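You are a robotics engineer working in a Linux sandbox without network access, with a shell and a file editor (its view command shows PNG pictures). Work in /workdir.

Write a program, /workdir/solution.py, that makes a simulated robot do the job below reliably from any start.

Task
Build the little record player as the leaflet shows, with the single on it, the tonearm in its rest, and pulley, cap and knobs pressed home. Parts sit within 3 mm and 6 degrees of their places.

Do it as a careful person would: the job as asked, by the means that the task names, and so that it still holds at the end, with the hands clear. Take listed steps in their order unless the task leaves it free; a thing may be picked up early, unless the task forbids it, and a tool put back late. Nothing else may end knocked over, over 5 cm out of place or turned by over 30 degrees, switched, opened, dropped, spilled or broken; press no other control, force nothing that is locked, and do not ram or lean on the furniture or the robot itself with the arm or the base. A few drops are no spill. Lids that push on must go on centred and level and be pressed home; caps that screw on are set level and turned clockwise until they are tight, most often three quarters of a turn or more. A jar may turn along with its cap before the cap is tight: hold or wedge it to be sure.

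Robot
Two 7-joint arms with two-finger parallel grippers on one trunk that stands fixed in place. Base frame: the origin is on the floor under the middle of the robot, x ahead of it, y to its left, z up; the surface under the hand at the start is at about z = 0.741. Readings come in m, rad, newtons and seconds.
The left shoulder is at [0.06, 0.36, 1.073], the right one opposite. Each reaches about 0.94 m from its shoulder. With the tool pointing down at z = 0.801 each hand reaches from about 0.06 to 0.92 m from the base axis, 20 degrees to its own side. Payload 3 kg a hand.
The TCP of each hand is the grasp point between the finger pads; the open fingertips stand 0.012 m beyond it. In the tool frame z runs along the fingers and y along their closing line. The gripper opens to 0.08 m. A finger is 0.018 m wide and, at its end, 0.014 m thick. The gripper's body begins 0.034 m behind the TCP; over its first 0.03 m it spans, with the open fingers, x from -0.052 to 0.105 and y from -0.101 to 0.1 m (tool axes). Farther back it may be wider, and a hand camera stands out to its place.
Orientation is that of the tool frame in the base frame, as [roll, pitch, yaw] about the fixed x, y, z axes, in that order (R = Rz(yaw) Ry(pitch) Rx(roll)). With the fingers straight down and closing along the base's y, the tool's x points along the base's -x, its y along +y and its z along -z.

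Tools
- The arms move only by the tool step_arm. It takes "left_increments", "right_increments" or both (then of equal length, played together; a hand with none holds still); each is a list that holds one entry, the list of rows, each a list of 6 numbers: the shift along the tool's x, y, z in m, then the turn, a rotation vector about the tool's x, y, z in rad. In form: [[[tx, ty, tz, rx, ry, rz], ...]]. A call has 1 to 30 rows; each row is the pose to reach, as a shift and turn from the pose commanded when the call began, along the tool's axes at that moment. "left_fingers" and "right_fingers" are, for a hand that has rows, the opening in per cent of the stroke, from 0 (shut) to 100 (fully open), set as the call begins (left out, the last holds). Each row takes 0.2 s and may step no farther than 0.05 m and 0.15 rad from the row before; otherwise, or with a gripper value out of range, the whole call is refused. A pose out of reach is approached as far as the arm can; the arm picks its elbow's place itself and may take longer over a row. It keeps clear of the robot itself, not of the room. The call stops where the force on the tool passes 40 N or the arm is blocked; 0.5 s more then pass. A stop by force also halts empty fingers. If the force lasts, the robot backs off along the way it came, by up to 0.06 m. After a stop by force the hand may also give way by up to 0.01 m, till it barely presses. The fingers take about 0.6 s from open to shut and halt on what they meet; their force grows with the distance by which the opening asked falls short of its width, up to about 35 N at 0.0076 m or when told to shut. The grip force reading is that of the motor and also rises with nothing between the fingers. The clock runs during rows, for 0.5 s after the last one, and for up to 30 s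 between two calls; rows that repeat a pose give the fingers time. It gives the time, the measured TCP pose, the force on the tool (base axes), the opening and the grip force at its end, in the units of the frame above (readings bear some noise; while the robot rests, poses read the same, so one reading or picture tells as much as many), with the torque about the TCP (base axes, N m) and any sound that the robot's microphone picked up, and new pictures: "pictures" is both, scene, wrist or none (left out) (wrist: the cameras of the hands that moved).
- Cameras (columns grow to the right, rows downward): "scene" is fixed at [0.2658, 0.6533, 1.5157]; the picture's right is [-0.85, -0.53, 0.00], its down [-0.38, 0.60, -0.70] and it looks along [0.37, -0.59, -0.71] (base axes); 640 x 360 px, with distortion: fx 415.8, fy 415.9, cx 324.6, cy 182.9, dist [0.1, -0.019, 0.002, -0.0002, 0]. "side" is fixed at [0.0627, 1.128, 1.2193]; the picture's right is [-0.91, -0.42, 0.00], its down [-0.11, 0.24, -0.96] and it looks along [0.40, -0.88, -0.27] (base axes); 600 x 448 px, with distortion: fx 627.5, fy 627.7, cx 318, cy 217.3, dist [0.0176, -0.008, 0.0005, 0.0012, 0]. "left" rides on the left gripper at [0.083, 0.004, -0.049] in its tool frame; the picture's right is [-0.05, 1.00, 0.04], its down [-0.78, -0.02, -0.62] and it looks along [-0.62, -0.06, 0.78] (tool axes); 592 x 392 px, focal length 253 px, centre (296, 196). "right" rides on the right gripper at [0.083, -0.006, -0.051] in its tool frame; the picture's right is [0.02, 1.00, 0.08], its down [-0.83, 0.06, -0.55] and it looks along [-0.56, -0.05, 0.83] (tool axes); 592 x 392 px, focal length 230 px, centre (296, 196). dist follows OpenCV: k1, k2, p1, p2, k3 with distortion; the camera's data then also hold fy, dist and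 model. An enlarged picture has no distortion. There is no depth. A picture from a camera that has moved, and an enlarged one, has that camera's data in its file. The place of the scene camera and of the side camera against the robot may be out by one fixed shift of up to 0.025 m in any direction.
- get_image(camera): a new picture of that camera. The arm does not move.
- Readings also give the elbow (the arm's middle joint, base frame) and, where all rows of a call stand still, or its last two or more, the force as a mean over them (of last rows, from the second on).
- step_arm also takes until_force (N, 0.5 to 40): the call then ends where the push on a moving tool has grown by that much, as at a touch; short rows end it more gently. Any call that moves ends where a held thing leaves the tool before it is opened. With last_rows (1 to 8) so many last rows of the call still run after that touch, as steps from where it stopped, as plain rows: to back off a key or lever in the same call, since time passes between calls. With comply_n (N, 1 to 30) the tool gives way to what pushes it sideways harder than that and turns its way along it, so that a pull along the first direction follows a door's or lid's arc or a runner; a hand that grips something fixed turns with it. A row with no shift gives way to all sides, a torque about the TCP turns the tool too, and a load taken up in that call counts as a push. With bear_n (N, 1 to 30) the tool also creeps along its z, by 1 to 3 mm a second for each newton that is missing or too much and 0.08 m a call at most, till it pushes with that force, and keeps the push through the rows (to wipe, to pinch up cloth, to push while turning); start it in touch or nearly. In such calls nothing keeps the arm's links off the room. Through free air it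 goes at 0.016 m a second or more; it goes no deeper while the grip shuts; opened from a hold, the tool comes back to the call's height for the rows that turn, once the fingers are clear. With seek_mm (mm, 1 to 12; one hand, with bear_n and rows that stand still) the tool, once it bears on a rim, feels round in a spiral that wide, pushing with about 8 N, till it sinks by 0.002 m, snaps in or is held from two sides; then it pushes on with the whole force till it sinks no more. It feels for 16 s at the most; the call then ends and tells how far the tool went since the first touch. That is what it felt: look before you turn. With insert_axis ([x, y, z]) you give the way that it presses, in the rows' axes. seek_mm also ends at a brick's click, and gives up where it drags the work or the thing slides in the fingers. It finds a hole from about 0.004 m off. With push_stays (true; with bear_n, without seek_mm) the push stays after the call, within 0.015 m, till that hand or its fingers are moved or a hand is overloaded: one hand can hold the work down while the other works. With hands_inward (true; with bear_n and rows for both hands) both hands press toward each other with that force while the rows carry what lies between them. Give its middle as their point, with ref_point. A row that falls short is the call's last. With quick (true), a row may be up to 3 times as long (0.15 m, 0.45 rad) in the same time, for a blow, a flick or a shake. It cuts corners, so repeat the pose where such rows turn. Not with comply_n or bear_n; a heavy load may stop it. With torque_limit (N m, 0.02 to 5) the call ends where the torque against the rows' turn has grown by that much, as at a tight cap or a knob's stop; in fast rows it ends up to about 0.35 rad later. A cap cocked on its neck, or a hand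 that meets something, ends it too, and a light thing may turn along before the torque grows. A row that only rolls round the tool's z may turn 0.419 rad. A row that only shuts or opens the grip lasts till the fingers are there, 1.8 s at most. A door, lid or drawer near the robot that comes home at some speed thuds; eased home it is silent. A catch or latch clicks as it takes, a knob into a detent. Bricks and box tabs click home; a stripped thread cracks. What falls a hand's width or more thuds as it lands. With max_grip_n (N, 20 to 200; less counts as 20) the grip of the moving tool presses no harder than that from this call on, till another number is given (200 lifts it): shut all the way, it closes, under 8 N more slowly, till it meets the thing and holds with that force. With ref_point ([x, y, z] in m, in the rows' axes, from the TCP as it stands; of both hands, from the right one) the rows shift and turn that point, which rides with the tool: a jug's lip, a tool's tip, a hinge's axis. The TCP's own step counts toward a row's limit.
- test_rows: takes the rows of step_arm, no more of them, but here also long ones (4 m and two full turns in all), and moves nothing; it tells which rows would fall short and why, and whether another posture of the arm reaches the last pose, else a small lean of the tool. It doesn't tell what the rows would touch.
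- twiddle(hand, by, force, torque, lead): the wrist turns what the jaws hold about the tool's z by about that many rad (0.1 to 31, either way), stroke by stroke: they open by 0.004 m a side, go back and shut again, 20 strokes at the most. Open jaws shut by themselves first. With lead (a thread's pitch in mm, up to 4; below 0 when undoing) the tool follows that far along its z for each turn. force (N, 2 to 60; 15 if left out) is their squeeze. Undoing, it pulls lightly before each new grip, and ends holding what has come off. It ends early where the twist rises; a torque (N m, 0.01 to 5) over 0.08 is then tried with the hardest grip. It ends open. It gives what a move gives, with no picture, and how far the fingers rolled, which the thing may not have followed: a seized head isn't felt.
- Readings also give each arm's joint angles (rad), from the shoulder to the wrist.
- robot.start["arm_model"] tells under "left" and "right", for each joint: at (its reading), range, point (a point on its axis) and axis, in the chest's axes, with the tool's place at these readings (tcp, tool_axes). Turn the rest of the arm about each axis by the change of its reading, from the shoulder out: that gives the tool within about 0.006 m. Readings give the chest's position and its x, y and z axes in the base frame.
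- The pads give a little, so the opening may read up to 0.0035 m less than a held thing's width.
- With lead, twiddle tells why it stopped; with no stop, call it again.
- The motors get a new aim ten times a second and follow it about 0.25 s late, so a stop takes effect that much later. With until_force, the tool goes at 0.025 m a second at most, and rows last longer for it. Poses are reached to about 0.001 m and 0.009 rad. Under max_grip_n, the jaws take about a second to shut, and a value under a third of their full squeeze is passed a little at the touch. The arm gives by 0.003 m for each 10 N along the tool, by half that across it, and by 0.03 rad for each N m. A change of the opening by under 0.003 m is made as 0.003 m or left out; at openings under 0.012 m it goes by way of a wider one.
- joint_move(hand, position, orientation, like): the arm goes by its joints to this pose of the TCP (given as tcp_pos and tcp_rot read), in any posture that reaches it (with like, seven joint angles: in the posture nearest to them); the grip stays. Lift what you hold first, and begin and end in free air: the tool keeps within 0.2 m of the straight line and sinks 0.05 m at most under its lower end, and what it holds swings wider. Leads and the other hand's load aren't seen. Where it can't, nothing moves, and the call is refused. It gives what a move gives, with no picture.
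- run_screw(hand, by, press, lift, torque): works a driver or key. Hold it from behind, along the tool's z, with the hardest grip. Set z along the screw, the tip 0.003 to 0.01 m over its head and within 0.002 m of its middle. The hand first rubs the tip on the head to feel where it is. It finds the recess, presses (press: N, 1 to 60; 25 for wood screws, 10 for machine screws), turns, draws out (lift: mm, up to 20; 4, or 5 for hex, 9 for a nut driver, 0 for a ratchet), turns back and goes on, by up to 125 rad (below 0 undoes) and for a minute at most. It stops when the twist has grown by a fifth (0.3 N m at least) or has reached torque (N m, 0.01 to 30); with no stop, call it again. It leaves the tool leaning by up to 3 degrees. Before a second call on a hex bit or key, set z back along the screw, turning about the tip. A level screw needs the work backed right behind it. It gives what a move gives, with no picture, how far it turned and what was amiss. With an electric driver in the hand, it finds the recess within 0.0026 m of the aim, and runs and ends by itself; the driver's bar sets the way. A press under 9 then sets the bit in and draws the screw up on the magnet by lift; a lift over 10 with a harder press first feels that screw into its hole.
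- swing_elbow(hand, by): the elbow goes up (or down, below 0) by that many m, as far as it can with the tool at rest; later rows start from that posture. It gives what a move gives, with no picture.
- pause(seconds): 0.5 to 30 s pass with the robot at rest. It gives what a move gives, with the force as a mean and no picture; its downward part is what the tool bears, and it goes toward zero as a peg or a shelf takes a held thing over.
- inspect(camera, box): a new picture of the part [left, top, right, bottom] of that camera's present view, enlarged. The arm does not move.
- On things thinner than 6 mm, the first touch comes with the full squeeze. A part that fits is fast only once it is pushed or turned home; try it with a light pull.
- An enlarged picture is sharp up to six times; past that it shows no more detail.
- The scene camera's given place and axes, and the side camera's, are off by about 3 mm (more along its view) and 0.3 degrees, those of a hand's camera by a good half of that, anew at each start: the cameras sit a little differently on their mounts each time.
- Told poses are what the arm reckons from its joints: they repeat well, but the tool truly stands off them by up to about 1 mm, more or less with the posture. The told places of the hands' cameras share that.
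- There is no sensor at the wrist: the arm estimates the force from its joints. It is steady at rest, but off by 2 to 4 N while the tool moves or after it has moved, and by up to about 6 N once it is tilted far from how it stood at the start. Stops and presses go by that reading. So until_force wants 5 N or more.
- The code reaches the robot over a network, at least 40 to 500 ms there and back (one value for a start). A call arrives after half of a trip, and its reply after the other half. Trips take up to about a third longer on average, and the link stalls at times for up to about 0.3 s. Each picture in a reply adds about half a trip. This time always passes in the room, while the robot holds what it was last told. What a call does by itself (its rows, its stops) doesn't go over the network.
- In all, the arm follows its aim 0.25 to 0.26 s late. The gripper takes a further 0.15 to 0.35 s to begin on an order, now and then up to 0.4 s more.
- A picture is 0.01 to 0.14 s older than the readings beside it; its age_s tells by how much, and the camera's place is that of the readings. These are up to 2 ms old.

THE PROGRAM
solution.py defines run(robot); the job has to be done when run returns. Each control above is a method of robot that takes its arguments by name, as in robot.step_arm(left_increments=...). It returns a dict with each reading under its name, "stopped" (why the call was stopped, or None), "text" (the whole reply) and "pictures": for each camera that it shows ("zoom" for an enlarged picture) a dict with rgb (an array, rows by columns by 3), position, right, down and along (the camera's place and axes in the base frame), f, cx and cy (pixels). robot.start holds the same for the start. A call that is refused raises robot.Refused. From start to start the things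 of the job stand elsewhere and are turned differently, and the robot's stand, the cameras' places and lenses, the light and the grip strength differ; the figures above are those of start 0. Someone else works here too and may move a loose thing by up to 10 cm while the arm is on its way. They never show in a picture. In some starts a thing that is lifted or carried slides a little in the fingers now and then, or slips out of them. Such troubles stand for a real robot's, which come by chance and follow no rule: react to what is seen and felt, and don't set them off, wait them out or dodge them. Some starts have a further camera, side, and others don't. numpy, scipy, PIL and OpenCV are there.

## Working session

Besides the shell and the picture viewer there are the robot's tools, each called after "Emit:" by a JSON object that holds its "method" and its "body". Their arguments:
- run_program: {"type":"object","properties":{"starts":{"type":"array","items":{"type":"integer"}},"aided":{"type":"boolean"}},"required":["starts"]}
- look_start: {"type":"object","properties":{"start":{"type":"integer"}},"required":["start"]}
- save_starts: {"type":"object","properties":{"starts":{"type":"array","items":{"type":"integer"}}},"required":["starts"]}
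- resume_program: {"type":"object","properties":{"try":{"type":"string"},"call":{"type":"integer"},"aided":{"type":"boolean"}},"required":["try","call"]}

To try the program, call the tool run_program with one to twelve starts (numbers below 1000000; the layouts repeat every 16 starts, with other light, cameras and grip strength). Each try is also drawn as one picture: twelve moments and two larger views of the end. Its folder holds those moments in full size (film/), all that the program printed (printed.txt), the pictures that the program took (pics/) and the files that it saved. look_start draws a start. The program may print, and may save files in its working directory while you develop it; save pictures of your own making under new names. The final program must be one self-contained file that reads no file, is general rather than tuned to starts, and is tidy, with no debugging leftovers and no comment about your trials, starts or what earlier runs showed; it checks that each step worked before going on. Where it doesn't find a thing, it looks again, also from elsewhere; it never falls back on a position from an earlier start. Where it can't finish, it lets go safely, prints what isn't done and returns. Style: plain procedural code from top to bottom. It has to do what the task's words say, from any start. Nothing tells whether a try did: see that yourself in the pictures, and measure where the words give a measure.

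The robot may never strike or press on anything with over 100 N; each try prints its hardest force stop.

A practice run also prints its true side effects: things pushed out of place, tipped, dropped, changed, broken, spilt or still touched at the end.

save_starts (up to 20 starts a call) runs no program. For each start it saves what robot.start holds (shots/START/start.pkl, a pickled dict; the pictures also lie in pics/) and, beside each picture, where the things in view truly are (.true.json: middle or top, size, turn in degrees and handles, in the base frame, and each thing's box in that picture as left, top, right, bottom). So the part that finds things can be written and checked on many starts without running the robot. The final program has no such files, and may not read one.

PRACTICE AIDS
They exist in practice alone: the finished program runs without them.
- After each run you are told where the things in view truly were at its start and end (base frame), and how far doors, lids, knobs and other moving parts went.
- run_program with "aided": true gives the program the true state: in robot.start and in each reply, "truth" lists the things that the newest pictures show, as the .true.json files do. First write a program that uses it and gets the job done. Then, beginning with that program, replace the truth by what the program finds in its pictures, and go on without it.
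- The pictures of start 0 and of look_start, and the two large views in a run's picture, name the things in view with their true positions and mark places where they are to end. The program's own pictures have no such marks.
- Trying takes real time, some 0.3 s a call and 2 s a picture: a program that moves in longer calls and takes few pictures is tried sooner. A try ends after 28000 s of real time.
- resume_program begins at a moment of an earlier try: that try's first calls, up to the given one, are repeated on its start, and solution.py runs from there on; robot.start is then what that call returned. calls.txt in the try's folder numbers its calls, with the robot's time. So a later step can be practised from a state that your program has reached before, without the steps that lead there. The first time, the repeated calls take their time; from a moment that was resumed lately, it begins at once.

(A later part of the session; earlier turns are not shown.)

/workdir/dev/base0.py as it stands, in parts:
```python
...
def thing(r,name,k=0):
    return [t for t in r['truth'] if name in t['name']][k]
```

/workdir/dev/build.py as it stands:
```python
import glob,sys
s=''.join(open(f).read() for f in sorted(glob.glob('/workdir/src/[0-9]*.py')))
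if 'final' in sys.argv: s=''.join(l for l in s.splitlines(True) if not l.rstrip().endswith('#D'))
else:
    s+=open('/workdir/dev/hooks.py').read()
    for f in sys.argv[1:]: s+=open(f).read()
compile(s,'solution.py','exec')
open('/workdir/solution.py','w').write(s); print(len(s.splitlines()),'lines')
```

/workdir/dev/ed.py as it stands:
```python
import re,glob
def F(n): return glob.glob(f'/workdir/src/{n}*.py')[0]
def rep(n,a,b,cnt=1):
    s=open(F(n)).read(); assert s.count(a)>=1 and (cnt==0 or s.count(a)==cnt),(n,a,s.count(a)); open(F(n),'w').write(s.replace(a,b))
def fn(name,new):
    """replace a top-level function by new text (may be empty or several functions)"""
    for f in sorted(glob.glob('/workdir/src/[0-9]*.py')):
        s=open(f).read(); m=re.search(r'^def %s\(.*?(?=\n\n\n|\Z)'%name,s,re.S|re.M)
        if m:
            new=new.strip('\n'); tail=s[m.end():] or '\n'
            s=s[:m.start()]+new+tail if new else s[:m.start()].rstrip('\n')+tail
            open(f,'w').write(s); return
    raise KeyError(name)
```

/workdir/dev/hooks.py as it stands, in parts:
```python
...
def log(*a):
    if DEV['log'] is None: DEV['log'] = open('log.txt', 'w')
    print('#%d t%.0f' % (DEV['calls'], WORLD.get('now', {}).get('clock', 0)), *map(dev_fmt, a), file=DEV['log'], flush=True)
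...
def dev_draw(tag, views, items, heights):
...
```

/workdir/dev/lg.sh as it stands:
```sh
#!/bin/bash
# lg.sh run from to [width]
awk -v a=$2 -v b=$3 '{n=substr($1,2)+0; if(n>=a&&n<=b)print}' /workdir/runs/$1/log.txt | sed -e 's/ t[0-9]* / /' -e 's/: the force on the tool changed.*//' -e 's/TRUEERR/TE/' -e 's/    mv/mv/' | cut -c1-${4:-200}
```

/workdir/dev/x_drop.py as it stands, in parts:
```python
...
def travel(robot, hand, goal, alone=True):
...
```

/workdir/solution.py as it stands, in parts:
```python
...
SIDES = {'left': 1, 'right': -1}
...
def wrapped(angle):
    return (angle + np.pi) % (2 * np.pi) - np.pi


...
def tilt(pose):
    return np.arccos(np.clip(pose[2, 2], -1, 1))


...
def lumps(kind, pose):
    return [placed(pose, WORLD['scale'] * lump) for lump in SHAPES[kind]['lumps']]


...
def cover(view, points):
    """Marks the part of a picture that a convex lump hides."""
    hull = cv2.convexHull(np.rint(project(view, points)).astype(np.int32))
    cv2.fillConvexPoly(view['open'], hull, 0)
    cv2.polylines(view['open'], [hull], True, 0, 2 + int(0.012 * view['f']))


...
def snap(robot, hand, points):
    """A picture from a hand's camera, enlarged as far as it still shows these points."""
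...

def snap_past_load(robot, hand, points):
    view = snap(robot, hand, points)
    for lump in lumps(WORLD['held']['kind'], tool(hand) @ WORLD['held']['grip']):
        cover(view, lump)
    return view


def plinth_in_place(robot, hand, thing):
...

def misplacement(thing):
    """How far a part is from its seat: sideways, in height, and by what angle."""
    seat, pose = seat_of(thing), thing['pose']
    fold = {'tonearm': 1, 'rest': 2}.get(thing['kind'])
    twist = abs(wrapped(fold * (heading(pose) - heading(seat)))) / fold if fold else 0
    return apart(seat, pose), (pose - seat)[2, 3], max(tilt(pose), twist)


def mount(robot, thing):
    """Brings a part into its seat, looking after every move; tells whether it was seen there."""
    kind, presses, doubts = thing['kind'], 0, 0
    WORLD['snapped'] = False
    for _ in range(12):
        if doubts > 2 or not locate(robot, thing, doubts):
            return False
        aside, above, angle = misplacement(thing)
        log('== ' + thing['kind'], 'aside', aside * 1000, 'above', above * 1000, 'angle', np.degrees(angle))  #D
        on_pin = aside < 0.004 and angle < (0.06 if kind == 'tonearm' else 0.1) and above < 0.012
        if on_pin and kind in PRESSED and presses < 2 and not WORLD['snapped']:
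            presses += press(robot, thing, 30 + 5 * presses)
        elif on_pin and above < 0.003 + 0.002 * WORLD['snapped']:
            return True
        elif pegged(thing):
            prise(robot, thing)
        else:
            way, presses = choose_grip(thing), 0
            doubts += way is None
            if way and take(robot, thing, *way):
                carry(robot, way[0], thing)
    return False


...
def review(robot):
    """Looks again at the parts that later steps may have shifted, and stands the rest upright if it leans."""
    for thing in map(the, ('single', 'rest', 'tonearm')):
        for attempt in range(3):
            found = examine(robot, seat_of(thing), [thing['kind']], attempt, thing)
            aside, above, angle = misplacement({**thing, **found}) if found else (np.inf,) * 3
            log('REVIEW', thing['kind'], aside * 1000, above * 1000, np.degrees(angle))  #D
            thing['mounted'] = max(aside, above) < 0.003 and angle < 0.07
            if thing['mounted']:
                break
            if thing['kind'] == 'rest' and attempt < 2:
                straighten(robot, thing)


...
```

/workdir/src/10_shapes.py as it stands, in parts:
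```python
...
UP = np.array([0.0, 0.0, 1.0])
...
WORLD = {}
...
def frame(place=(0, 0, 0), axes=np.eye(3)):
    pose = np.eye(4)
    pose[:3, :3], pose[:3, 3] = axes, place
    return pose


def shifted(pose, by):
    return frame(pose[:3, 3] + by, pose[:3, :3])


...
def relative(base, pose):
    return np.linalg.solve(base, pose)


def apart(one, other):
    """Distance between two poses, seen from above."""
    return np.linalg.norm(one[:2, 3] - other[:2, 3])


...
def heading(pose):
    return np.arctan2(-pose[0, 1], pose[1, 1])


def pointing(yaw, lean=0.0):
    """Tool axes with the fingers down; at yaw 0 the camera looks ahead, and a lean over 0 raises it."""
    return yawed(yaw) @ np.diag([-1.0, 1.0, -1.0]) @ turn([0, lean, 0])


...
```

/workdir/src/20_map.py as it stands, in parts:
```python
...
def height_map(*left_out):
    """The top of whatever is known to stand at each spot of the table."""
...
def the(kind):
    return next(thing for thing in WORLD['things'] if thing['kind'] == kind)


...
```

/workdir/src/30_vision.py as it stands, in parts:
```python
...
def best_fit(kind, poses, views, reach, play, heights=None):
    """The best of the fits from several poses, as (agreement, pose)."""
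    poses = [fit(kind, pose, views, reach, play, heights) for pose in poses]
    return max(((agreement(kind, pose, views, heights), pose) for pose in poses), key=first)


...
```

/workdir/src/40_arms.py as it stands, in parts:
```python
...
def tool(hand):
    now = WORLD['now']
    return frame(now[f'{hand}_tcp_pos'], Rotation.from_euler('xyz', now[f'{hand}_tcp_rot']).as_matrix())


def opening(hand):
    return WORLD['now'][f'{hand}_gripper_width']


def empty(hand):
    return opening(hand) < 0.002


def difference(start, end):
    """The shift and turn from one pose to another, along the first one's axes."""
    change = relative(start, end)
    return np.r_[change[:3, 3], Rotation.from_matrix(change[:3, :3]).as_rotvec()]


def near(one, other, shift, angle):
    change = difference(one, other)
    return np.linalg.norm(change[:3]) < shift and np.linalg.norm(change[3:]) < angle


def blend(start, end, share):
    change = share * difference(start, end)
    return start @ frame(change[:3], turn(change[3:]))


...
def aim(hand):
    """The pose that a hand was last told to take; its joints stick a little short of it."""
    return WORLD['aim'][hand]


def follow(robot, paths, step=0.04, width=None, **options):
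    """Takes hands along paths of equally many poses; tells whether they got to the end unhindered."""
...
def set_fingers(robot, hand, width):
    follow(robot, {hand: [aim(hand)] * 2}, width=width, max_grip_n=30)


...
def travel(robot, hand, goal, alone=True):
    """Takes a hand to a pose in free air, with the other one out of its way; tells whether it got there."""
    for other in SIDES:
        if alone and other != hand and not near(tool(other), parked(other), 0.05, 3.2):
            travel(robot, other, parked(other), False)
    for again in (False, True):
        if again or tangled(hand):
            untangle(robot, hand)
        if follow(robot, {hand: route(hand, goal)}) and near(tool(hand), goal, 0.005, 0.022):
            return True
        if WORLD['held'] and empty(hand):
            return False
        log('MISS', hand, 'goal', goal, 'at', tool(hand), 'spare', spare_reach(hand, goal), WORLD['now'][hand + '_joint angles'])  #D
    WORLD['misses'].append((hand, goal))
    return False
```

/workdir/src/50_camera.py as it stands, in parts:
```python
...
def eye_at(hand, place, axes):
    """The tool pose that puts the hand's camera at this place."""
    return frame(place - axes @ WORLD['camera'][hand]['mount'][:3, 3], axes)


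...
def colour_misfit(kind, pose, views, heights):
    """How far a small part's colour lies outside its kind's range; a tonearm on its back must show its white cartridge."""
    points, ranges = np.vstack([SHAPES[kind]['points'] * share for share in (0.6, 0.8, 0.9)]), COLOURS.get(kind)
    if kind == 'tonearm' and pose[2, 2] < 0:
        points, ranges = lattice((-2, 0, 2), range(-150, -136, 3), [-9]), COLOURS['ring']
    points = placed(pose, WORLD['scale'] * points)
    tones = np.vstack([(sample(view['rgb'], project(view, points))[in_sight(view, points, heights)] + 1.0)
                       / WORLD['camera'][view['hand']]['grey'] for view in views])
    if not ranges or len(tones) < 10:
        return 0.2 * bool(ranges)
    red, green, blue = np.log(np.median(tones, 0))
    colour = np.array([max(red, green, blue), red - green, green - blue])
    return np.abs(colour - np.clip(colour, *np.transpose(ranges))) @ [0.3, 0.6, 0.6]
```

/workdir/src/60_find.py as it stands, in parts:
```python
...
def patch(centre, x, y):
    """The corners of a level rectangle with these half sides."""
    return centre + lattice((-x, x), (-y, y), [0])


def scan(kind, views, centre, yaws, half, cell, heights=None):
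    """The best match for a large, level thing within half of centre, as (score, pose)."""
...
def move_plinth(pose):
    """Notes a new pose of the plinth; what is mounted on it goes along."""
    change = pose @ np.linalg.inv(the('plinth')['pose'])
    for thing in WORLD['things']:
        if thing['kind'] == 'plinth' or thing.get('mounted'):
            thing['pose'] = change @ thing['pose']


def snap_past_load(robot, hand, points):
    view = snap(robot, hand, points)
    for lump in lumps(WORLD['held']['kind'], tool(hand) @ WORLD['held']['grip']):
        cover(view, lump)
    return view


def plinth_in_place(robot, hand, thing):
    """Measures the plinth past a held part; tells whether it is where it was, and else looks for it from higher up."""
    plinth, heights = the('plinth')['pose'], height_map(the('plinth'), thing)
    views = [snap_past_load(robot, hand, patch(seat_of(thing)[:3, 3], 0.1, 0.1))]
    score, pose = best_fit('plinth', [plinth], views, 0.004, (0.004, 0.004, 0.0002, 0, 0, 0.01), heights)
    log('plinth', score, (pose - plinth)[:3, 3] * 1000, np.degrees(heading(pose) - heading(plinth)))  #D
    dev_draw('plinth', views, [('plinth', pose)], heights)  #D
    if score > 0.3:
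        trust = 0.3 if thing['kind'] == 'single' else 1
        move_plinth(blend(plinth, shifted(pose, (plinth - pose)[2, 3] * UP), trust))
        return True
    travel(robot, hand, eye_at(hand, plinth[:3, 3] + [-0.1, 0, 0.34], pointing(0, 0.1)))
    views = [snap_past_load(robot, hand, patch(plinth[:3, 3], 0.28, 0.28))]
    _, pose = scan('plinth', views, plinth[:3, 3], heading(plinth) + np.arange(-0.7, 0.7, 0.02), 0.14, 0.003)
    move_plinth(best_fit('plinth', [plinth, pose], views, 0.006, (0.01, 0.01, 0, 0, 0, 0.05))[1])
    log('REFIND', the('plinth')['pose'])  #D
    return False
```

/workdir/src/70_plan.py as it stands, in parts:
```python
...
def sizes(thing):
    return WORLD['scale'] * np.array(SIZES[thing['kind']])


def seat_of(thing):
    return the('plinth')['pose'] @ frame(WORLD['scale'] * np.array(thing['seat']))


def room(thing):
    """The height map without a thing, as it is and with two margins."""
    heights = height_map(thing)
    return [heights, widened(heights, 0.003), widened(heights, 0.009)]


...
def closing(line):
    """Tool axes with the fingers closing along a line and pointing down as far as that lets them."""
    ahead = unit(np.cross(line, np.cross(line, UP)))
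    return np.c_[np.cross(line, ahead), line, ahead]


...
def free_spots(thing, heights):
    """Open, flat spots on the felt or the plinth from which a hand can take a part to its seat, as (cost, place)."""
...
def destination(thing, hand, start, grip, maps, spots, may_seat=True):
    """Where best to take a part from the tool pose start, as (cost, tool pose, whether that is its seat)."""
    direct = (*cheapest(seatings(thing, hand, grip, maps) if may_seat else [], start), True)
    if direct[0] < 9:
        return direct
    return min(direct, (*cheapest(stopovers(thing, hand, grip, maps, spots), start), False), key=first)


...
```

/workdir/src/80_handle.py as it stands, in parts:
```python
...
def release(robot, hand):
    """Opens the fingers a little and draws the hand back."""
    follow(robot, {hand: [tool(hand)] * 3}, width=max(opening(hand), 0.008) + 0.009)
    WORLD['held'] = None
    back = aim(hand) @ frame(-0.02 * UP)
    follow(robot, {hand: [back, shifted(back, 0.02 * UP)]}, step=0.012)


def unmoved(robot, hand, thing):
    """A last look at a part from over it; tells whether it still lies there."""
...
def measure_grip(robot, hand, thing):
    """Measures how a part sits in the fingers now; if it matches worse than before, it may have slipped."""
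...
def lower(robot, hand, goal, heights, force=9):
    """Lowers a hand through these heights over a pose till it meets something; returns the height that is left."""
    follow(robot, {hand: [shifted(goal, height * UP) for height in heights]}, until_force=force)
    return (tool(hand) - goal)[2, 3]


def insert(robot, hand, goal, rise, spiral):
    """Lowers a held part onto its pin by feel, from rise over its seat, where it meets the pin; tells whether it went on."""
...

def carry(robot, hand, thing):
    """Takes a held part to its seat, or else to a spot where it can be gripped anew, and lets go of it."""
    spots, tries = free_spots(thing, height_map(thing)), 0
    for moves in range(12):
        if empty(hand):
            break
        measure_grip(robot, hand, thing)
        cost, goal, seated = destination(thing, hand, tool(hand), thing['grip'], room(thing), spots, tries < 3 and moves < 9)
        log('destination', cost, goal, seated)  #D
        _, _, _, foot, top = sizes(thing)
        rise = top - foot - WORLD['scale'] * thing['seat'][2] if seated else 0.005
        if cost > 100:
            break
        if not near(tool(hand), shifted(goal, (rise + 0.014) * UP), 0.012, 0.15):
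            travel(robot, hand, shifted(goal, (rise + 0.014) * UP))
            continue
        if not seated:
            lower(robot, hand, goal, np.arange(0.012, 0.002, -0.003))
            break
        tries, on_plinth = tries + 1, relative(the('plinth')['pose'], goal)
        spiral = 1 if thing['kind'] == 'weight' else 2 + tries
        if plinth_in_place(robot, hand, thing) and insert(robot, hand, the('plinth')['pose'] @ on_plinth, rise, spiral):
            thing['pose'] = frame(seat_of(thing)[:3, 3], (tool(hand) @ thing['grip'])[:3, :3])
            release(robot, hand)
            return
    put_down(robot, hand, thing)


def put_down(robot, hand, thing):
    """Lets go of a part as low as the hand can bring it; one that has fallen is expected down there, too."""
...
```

```bash
cd /workdir && cat > /tmp/e9.py <<'EOF'
import sys; sys.path.insert(0,'/workdir/dev')
from ed import *
rep('50', "if kind == 'tonearm' and pose[2, 2] < 0:", "if kind == 'tonearm' and pose[2, 2] < -0.5:")
rep('40', """def difference(start, end):""", """def overloaded():
    return 'passed its limit' in WORLD['now']['text']


def difference(start, end):""")
rep('40', """        if WORLD['held'] and empty(hand):
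            return False
""", """        if WORLD['held'] and empty(hand):
            return False
        if overloaded():
            break
""")
rep('70', """def room(thing):""", """def rise_of(thing):
    \"\"\"How high over its seat a part first meets its pin or socket.\"\"\"
    _, _, _, foot, top = sizes(thing)
    return top - foot - WORLD['scale'] * thing['seat'][2]


def room(thing):""")
fn('take', '''
def lift(robot, hand, thing):
    """Lifts a gripped part; one that brings the plinth up with it is set back. Tells whether it came free."""
    start, on_pin = aim(hand), apart(thing['pose'], seat_of(thing)) < 0.004
    clear = (seat_of(thing) - thing['pose'])[2, 3] + rise_of(thing) + 0.005
    follow(robot, {hand: [shifted(start, max(0.025, clear * on_pin) * UP)]}, step=0.003 if on_pin else 0.006)
    if on_pin and not plinth_in_place(robot, hand, thing):
        lower(robot, hand, start, np.arange(0.024, 0, -0.002))
        release(robot, hand)
        return False
    return True


def take(robot, thing, hand, goal, width):
    """Grips a part and lifts it clear; tells whether it is between the fingers."""
    before, back = thing['pose'], -closing(goal[:3, 1])[:, 2]
    seen_twice = any(apart(goal, other) < 0.004 for other in thing['tried'])
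    thing['tried'].append(goal)
    if not travel(robot, hand, shifted(goal, (0.03 - sizes(thing)[3]) * back)):
        return False
    if not unmoved(robot, hand, thing) and not seen_twice:
        return False
    goal = shifted(goal, (thing['pose'] - before)[:3, 3])
    set_fingers(robot, hand, width)
    way_down = [shifted(goal, height * back) for height in (0.028, 0.022, 0.016, 0.012, 0.008, 0.004, 0.002, 0)]
    if not follow(robot, {hand: way_down}, step=0.007, until_force=9) and not near(tool(hand), goal, 0.0035, 0.03):
        log('BLOCKED')  #D
        follow(robot, {hand: [shifted(goal, 0.04 * back)]})
        return False
    set_fingers(robot, hand, 0)
    if empty(hand) or not width - 0.019 < opening(hand) < width - 0.004:
        log('EMPTY')  #D
        release(robot, hand)
        return False
    grip = relative(tool(hand), thing['pose'])
    thing.update(hand=hand, grip=grip, first_grip=grip, match=0.7, tried=[])
    WORLD['held'] = thing
    return lift(robot, hand, thing)
''')
fn('carry', '''
def carry(robot, hand, thing):
    """Takes a held part to its seat, or else to a spot where it can be gripped anew, and lets go of it."""
    spots, tries = free_spots(thing, height_map(thing)), 0
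    for moves in range(12):
        if empty(hand) or overloaded():
            break
        measure_grip(robot, hand, thing)
        cost, goal, seated = destination(thing, hand, tool(hand), thing['grip'], room(thing), spots, tries < 3 and moves < 9)
        log('destination', cost, goal, seated)  #D
        above = shifted(goal, (rise_of(thing) + 0.014 if seated else 0.019) * UP)
        if cost > 100:
            break
        if not near(tool(hand), above, 0.012, 0.15):
            travel(robot, hand, above)
            continue
        if not seated:
            lower(robot, hand, goal, np.arange(0.012, 0.002, -0.003))
            break
        tries, on_plinth = tries + 1, relative(the('plinth')['pose'], goal)
        spiral = 1 if thing['kind'] == 'weight' else 2 + tries
        if not plinth_in_place(robot, hand, thing):
            refind_plinth(robot, hand)
        elif insert(robot, hand, the('plinth')['pose'] @ on_plinth, rise_of(thing), spiral):
            thing['pose'] = frame(seat_of(thing)[:3, 3], (tool(hand) @ thing['grip'])[:3, :3])
            release(robot, hand)
            return
    put_down(robot, hand, thing)
''')
fn('plinth_in_place', '''
def plinth_in_place(robot, hand, thing):
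    """Measures the plinth past a held part; tells whether it is about where it was."""
    plinth, heights = the('plinth')['pose'], height_map(the('plinth'), thing)
    views = [snap_past_load(robot, hand, patch(seat_of(thing)[:3, 3], 0.1, 0.1))]
    score, pose = best_fit('plinth', [plinth], views, 0.004, (0.004, 0.004, 0.0002, 0, 0, 0.01), heights)
    log('plinth', score, (pose - plinth)[:3, 3] * 1000, np.degrees(heading(pose) - heading(plinth)))  #D
    dev_draw('plinth', views, [('plinth', pose)], heights)  #D
    if score > 0.3:
        trust = 0.3 if thing['kind'] == 'single' else 1
        move_plinth(blend(plinth, shifted(pose, (plinth - pose)[2, 3] * UP), trust))
    return score > 0.3


def refind_plinth(robot, hand):
    """Looks for the plinth from higher up."""
    plinth = the('plinth')['pose']
    travel(robot, hand, eye_at(hand, plinth[:3, 3] + [-0.1, 0, 0.34], pointing(0, 0.1)))
    views = [snap_past_load(robot, hand, patch(plinth[:3, 3], 0.28, 0.28))]
    _, pose = scan('plinth', views, plinth[:3, 3], heading(plinth) + np.arange(-0.7, 0.7, 0.02), 0.14, 0.003)
    move_plinth(best_fit('plinth', [plinth, pose], views, 0.006, (0.01, 0.01, 0, 0, 0, 0.05))[1])
    log('REFIND', the('plinth')['pose'])  #D
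''')
EOF
python /tmp/e9.py; python dev/build.py; cat dev/t_plan.py; dev/lg.sh 025_start36 690 733 110 | grep -v -E "^#[0-9]+mv" | grep -E "held|plinth|down|==|pressed"
```

```text
1772 lines
from rep import *
import off
for n in ('log','dev_draw','dev_error'): setattr(off,n,globals()[n])
def state(run,kind,idx=-1):
    R=[r for r in records(run) if r['tag']=='id' and r['items'][0][0]==kind][idx]
    enter(R)
    th=[t for t in WORLD['things'] if t['kind']==kind and 'seat' in t and not t.get('mounted')][0]
    th['pose']=R['items'][0][1]
    return th
if __name__=='__main__':
  for s,kind in [(a,sys.argv[1]) for a in sys.argv[2:]]:
    th=state(s if '_' in s else f'012_start{s}',kind)
    maps=room(th); spots=free_spots(th,maps[0])
    P('---',s,th['pose'],'seat',seat_of(th),'spots',np.array([c for c,_ in spots]))
    G=sorted(grips(th,maps),key=first)
    P('n',len(G))
    seen=set()
    for c,h,g,w in G:
        key=(h,round(heading(g),1))
        if key in seen or len(seen)>3: continue
        seen.add(key)
        grip=relative(g,th['pose'])
        d=destination(th,h,g,grip,maps,spots)
        P(c,h,g,w,'crowd',crowding(maps,placed(g,hand_points(w))),'spare',spare_reach(h,g),'| dest',d[0],d[1],d[2])
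        for c2,g2 in sorted(seatings(th,h,grip,maps),key=first)[:1]:
            pts=placed(g2,hand_points(sizes(th)[0]+0.008)); dd=height_at(maps[0],pts)-pts[:,2]
            P('     seat',c2,g2,'crowd',crowding(maps,pts),'spare',spare_reach(h,g2),'worst',hand_points(sizes(th)[0]+0.008)[dd.argmax()]*1000,dd.max()*1000)
#691 held [0.83] change [-0.63 -0.05 0.13] [0.16 -0.38 0] TE [-0.1 0.1 -0.1] tilt 0
#693 held [0.81] change [0.59 0.22 0.72] [0.35 0.16 0] TE [-0.8 0.6 -0.5] tilt 0
#694 plinth 0.634 [0.04 0.7 0.05] 0.0276
#699 down to [-1.3 -0.63 -0.42]
#706 == cap aside 4.6 above 1.29 angle 0.396
#713 held [0.85] change [-0.27 0.19 0.9] [-0.17 -0.69 0] TE [0.1 0.2 -0.2] tilt 0
#714 plinth 0.54 [-1.81 -1.52 -0.04] -1.03
#716 down to [0.13 0.17 0.46]
#723 == cap aside 0.608 above 1.57 angle 0.231
#727 pressed [0.65 0.17 -1.7]
#733 == cap aside 0.332 above -0.181 angle 0.354
```

```bash
cd /workdir && cat > /tmp/e10.py <<'EOF'
import sys; sys.path.insert(0,'/workdir/dev')
from ed import *
fn('snap_past_load', '''
def snap_past_load(robot, hand, points):
    view, held = snap(robot, hand, points), WORLD['held']
    for lump in lumps(held['kind'], tool(hand) @ held['grip']) if held else ():
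        cover(view, lump)
    return view
''')
fn('plinth_in_place', '''
def plinth_in_place(robot, hand, thing):
    """Measures the plinth round a part that is in or over its seat; tells whether it is about where it was."""
    plinth, heights = the('plinth')['pose'], height_map(the('plinth'), WORLD['held'])
    views = [snap_past_load(robot, hand, patch(seat_of(thing)[:3, 3], 0.1, 0.1))]
    dragged = shifted(plinth, (thing['pose'] - seat_of(thing))[:3, 3] * [1, 1, 0])
    score, pose = best_fit('plinth', [plinth, dragged], views, 0.004, (0.004, 0.004, 0.0002, 0, 0, 0.01), heights)
    log('plinth', score, (pose - plinth)[:3, 3] * 1000, np.degrees(heading(pose) - heading(plinth)))  #D
    dev_draw('plinth', views, [('plinth', pose)], heights)  #D
    if score > 0.3:
        trust = 0.3 if WORLD['held'] and thing['kind'] == 'single' else 1
        move_plinth(blend(plinth, shifted(pose, (plinth - pose)[2, 3] * UP), trust))
    return score > 0.3
''')
fn('misplacement', '''
def misplacement(robot, thing):
    """How far a part that has just been seen is from its seat: sideways, in height, and by what angle."""
    pose = thing['pose']
    if 0.002 < apart(pose, seat_of(thing)) < 0.015:
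        plinth_in_place(robot, min(SIDES, key=lambda hand: apart(tool(hand), pose)), thing)
    seat, fold = seat_of(thing), {'tonearm': 1, 'rest': 2}.get(thing['kind'])
    twist = abs(wrapped(fold * (heading(pose) - heading(seat)))) / fold if fold else 0
    return apart(seat, pose), (pose - seat)[2, 3], max(tilt(pose), twist)
''')
rep('90', "aside, above, angle = misplacement(thing)", "aside, above, angle = misplacement(robot, thing)")
rep('90', "misplacement({**thing, **found})", "misplacement(robot, {**thing, **found})")
EOF
python /tmp/e10.py; python dev/build.py; cp solution.py /tmp/sol_026.py; cat dev/ev.py | head -30
```

```text
1775 lines
"""events in runs: ev.py prefix"""
import re,glob,sys,numpy as np
for f in sorted(glob.glob(f'/workdir/runs/{sys.argv[1]}*/log.txt')):
    out=[];kind='';seq=[];last=None;te=[];sn=0;cal=''
    for l in open(f):
        n=l.split()[0]
        m=re.search(r'== (\w+) aside (\S+) above (\S+) angle (\S+)',l)
        if m:
            kind=m[1]
            if not seq: out.append('first'+n)
            seq.append(kind[:4])
        m=re.search(r'held \[(.*?)\] change \[(.*?)\] \[(.*?)\](.*)',l)
        if m:
            s,a,b=[np.array(m[k].split(),float) for k in(1,2,3)]
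            e=re.search(r'TRUEERR \[(.*?)\]',m[4]); e=np.array(e[1].split(),float) if e else np.zeros(3)
            if np.linalg.norm(a)>1.6 or np.linalg.norm(b)>2.5 or s.max()<0.5 or np.hypot(*e[:2])>2: out.append(f'{n} held {kind} {s.max():.2f} {a.round(1).tolist()} {b.round().astype(int).tolist()} TE{e.tolist()}'.replace(', ',' '))
        m=re.search(r'before grip (\S+) \[(.*?)\]',l)
        if m and (float(m[1])<0.45 or np.linalg.norm(np.array(m[2].split(),float))>2): out.append(f'{n} pre {kind} {m[1]} [{m[2]}]')
        m=re.search(r'plinth ([\d.-]+) \[(.*?)\]',l)
        if m and (float(m[1])<0.4 or np.linalg.norm(np.array(m[2].split(),float)[:2])>2): out.append(f'{n} plinth {kind} {m[1]} [{m[2]}]')
        m=re.search(r'calibrated.*worst (\S+)',l)
        if m: out.append('cal'+m[1])
        m=re.search(r' (MISS|MET|LOST|SEEK|UNTANGLE|SEARCH|SETDOWN|BLOCKED|EMPTY|REFIND|REFUSED|STRAIGHTEN)\b(.{0,14})',l)
        if m: out.append(f'{n} {m[1]} {kind}{m[2].rstrip()}')
        m=re.search(r'heard: (\w+)',l)
        if m:
            if m[1]=='snap': sn+=1
            else: out.append(f'{n} {m[1]} {kind}')
        m=re.search(r'stopped .*?: (.{0,40})',l)
        if m and 'changed by as much' not in l: out.append(f'{n} STOP {m[1]}')
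```

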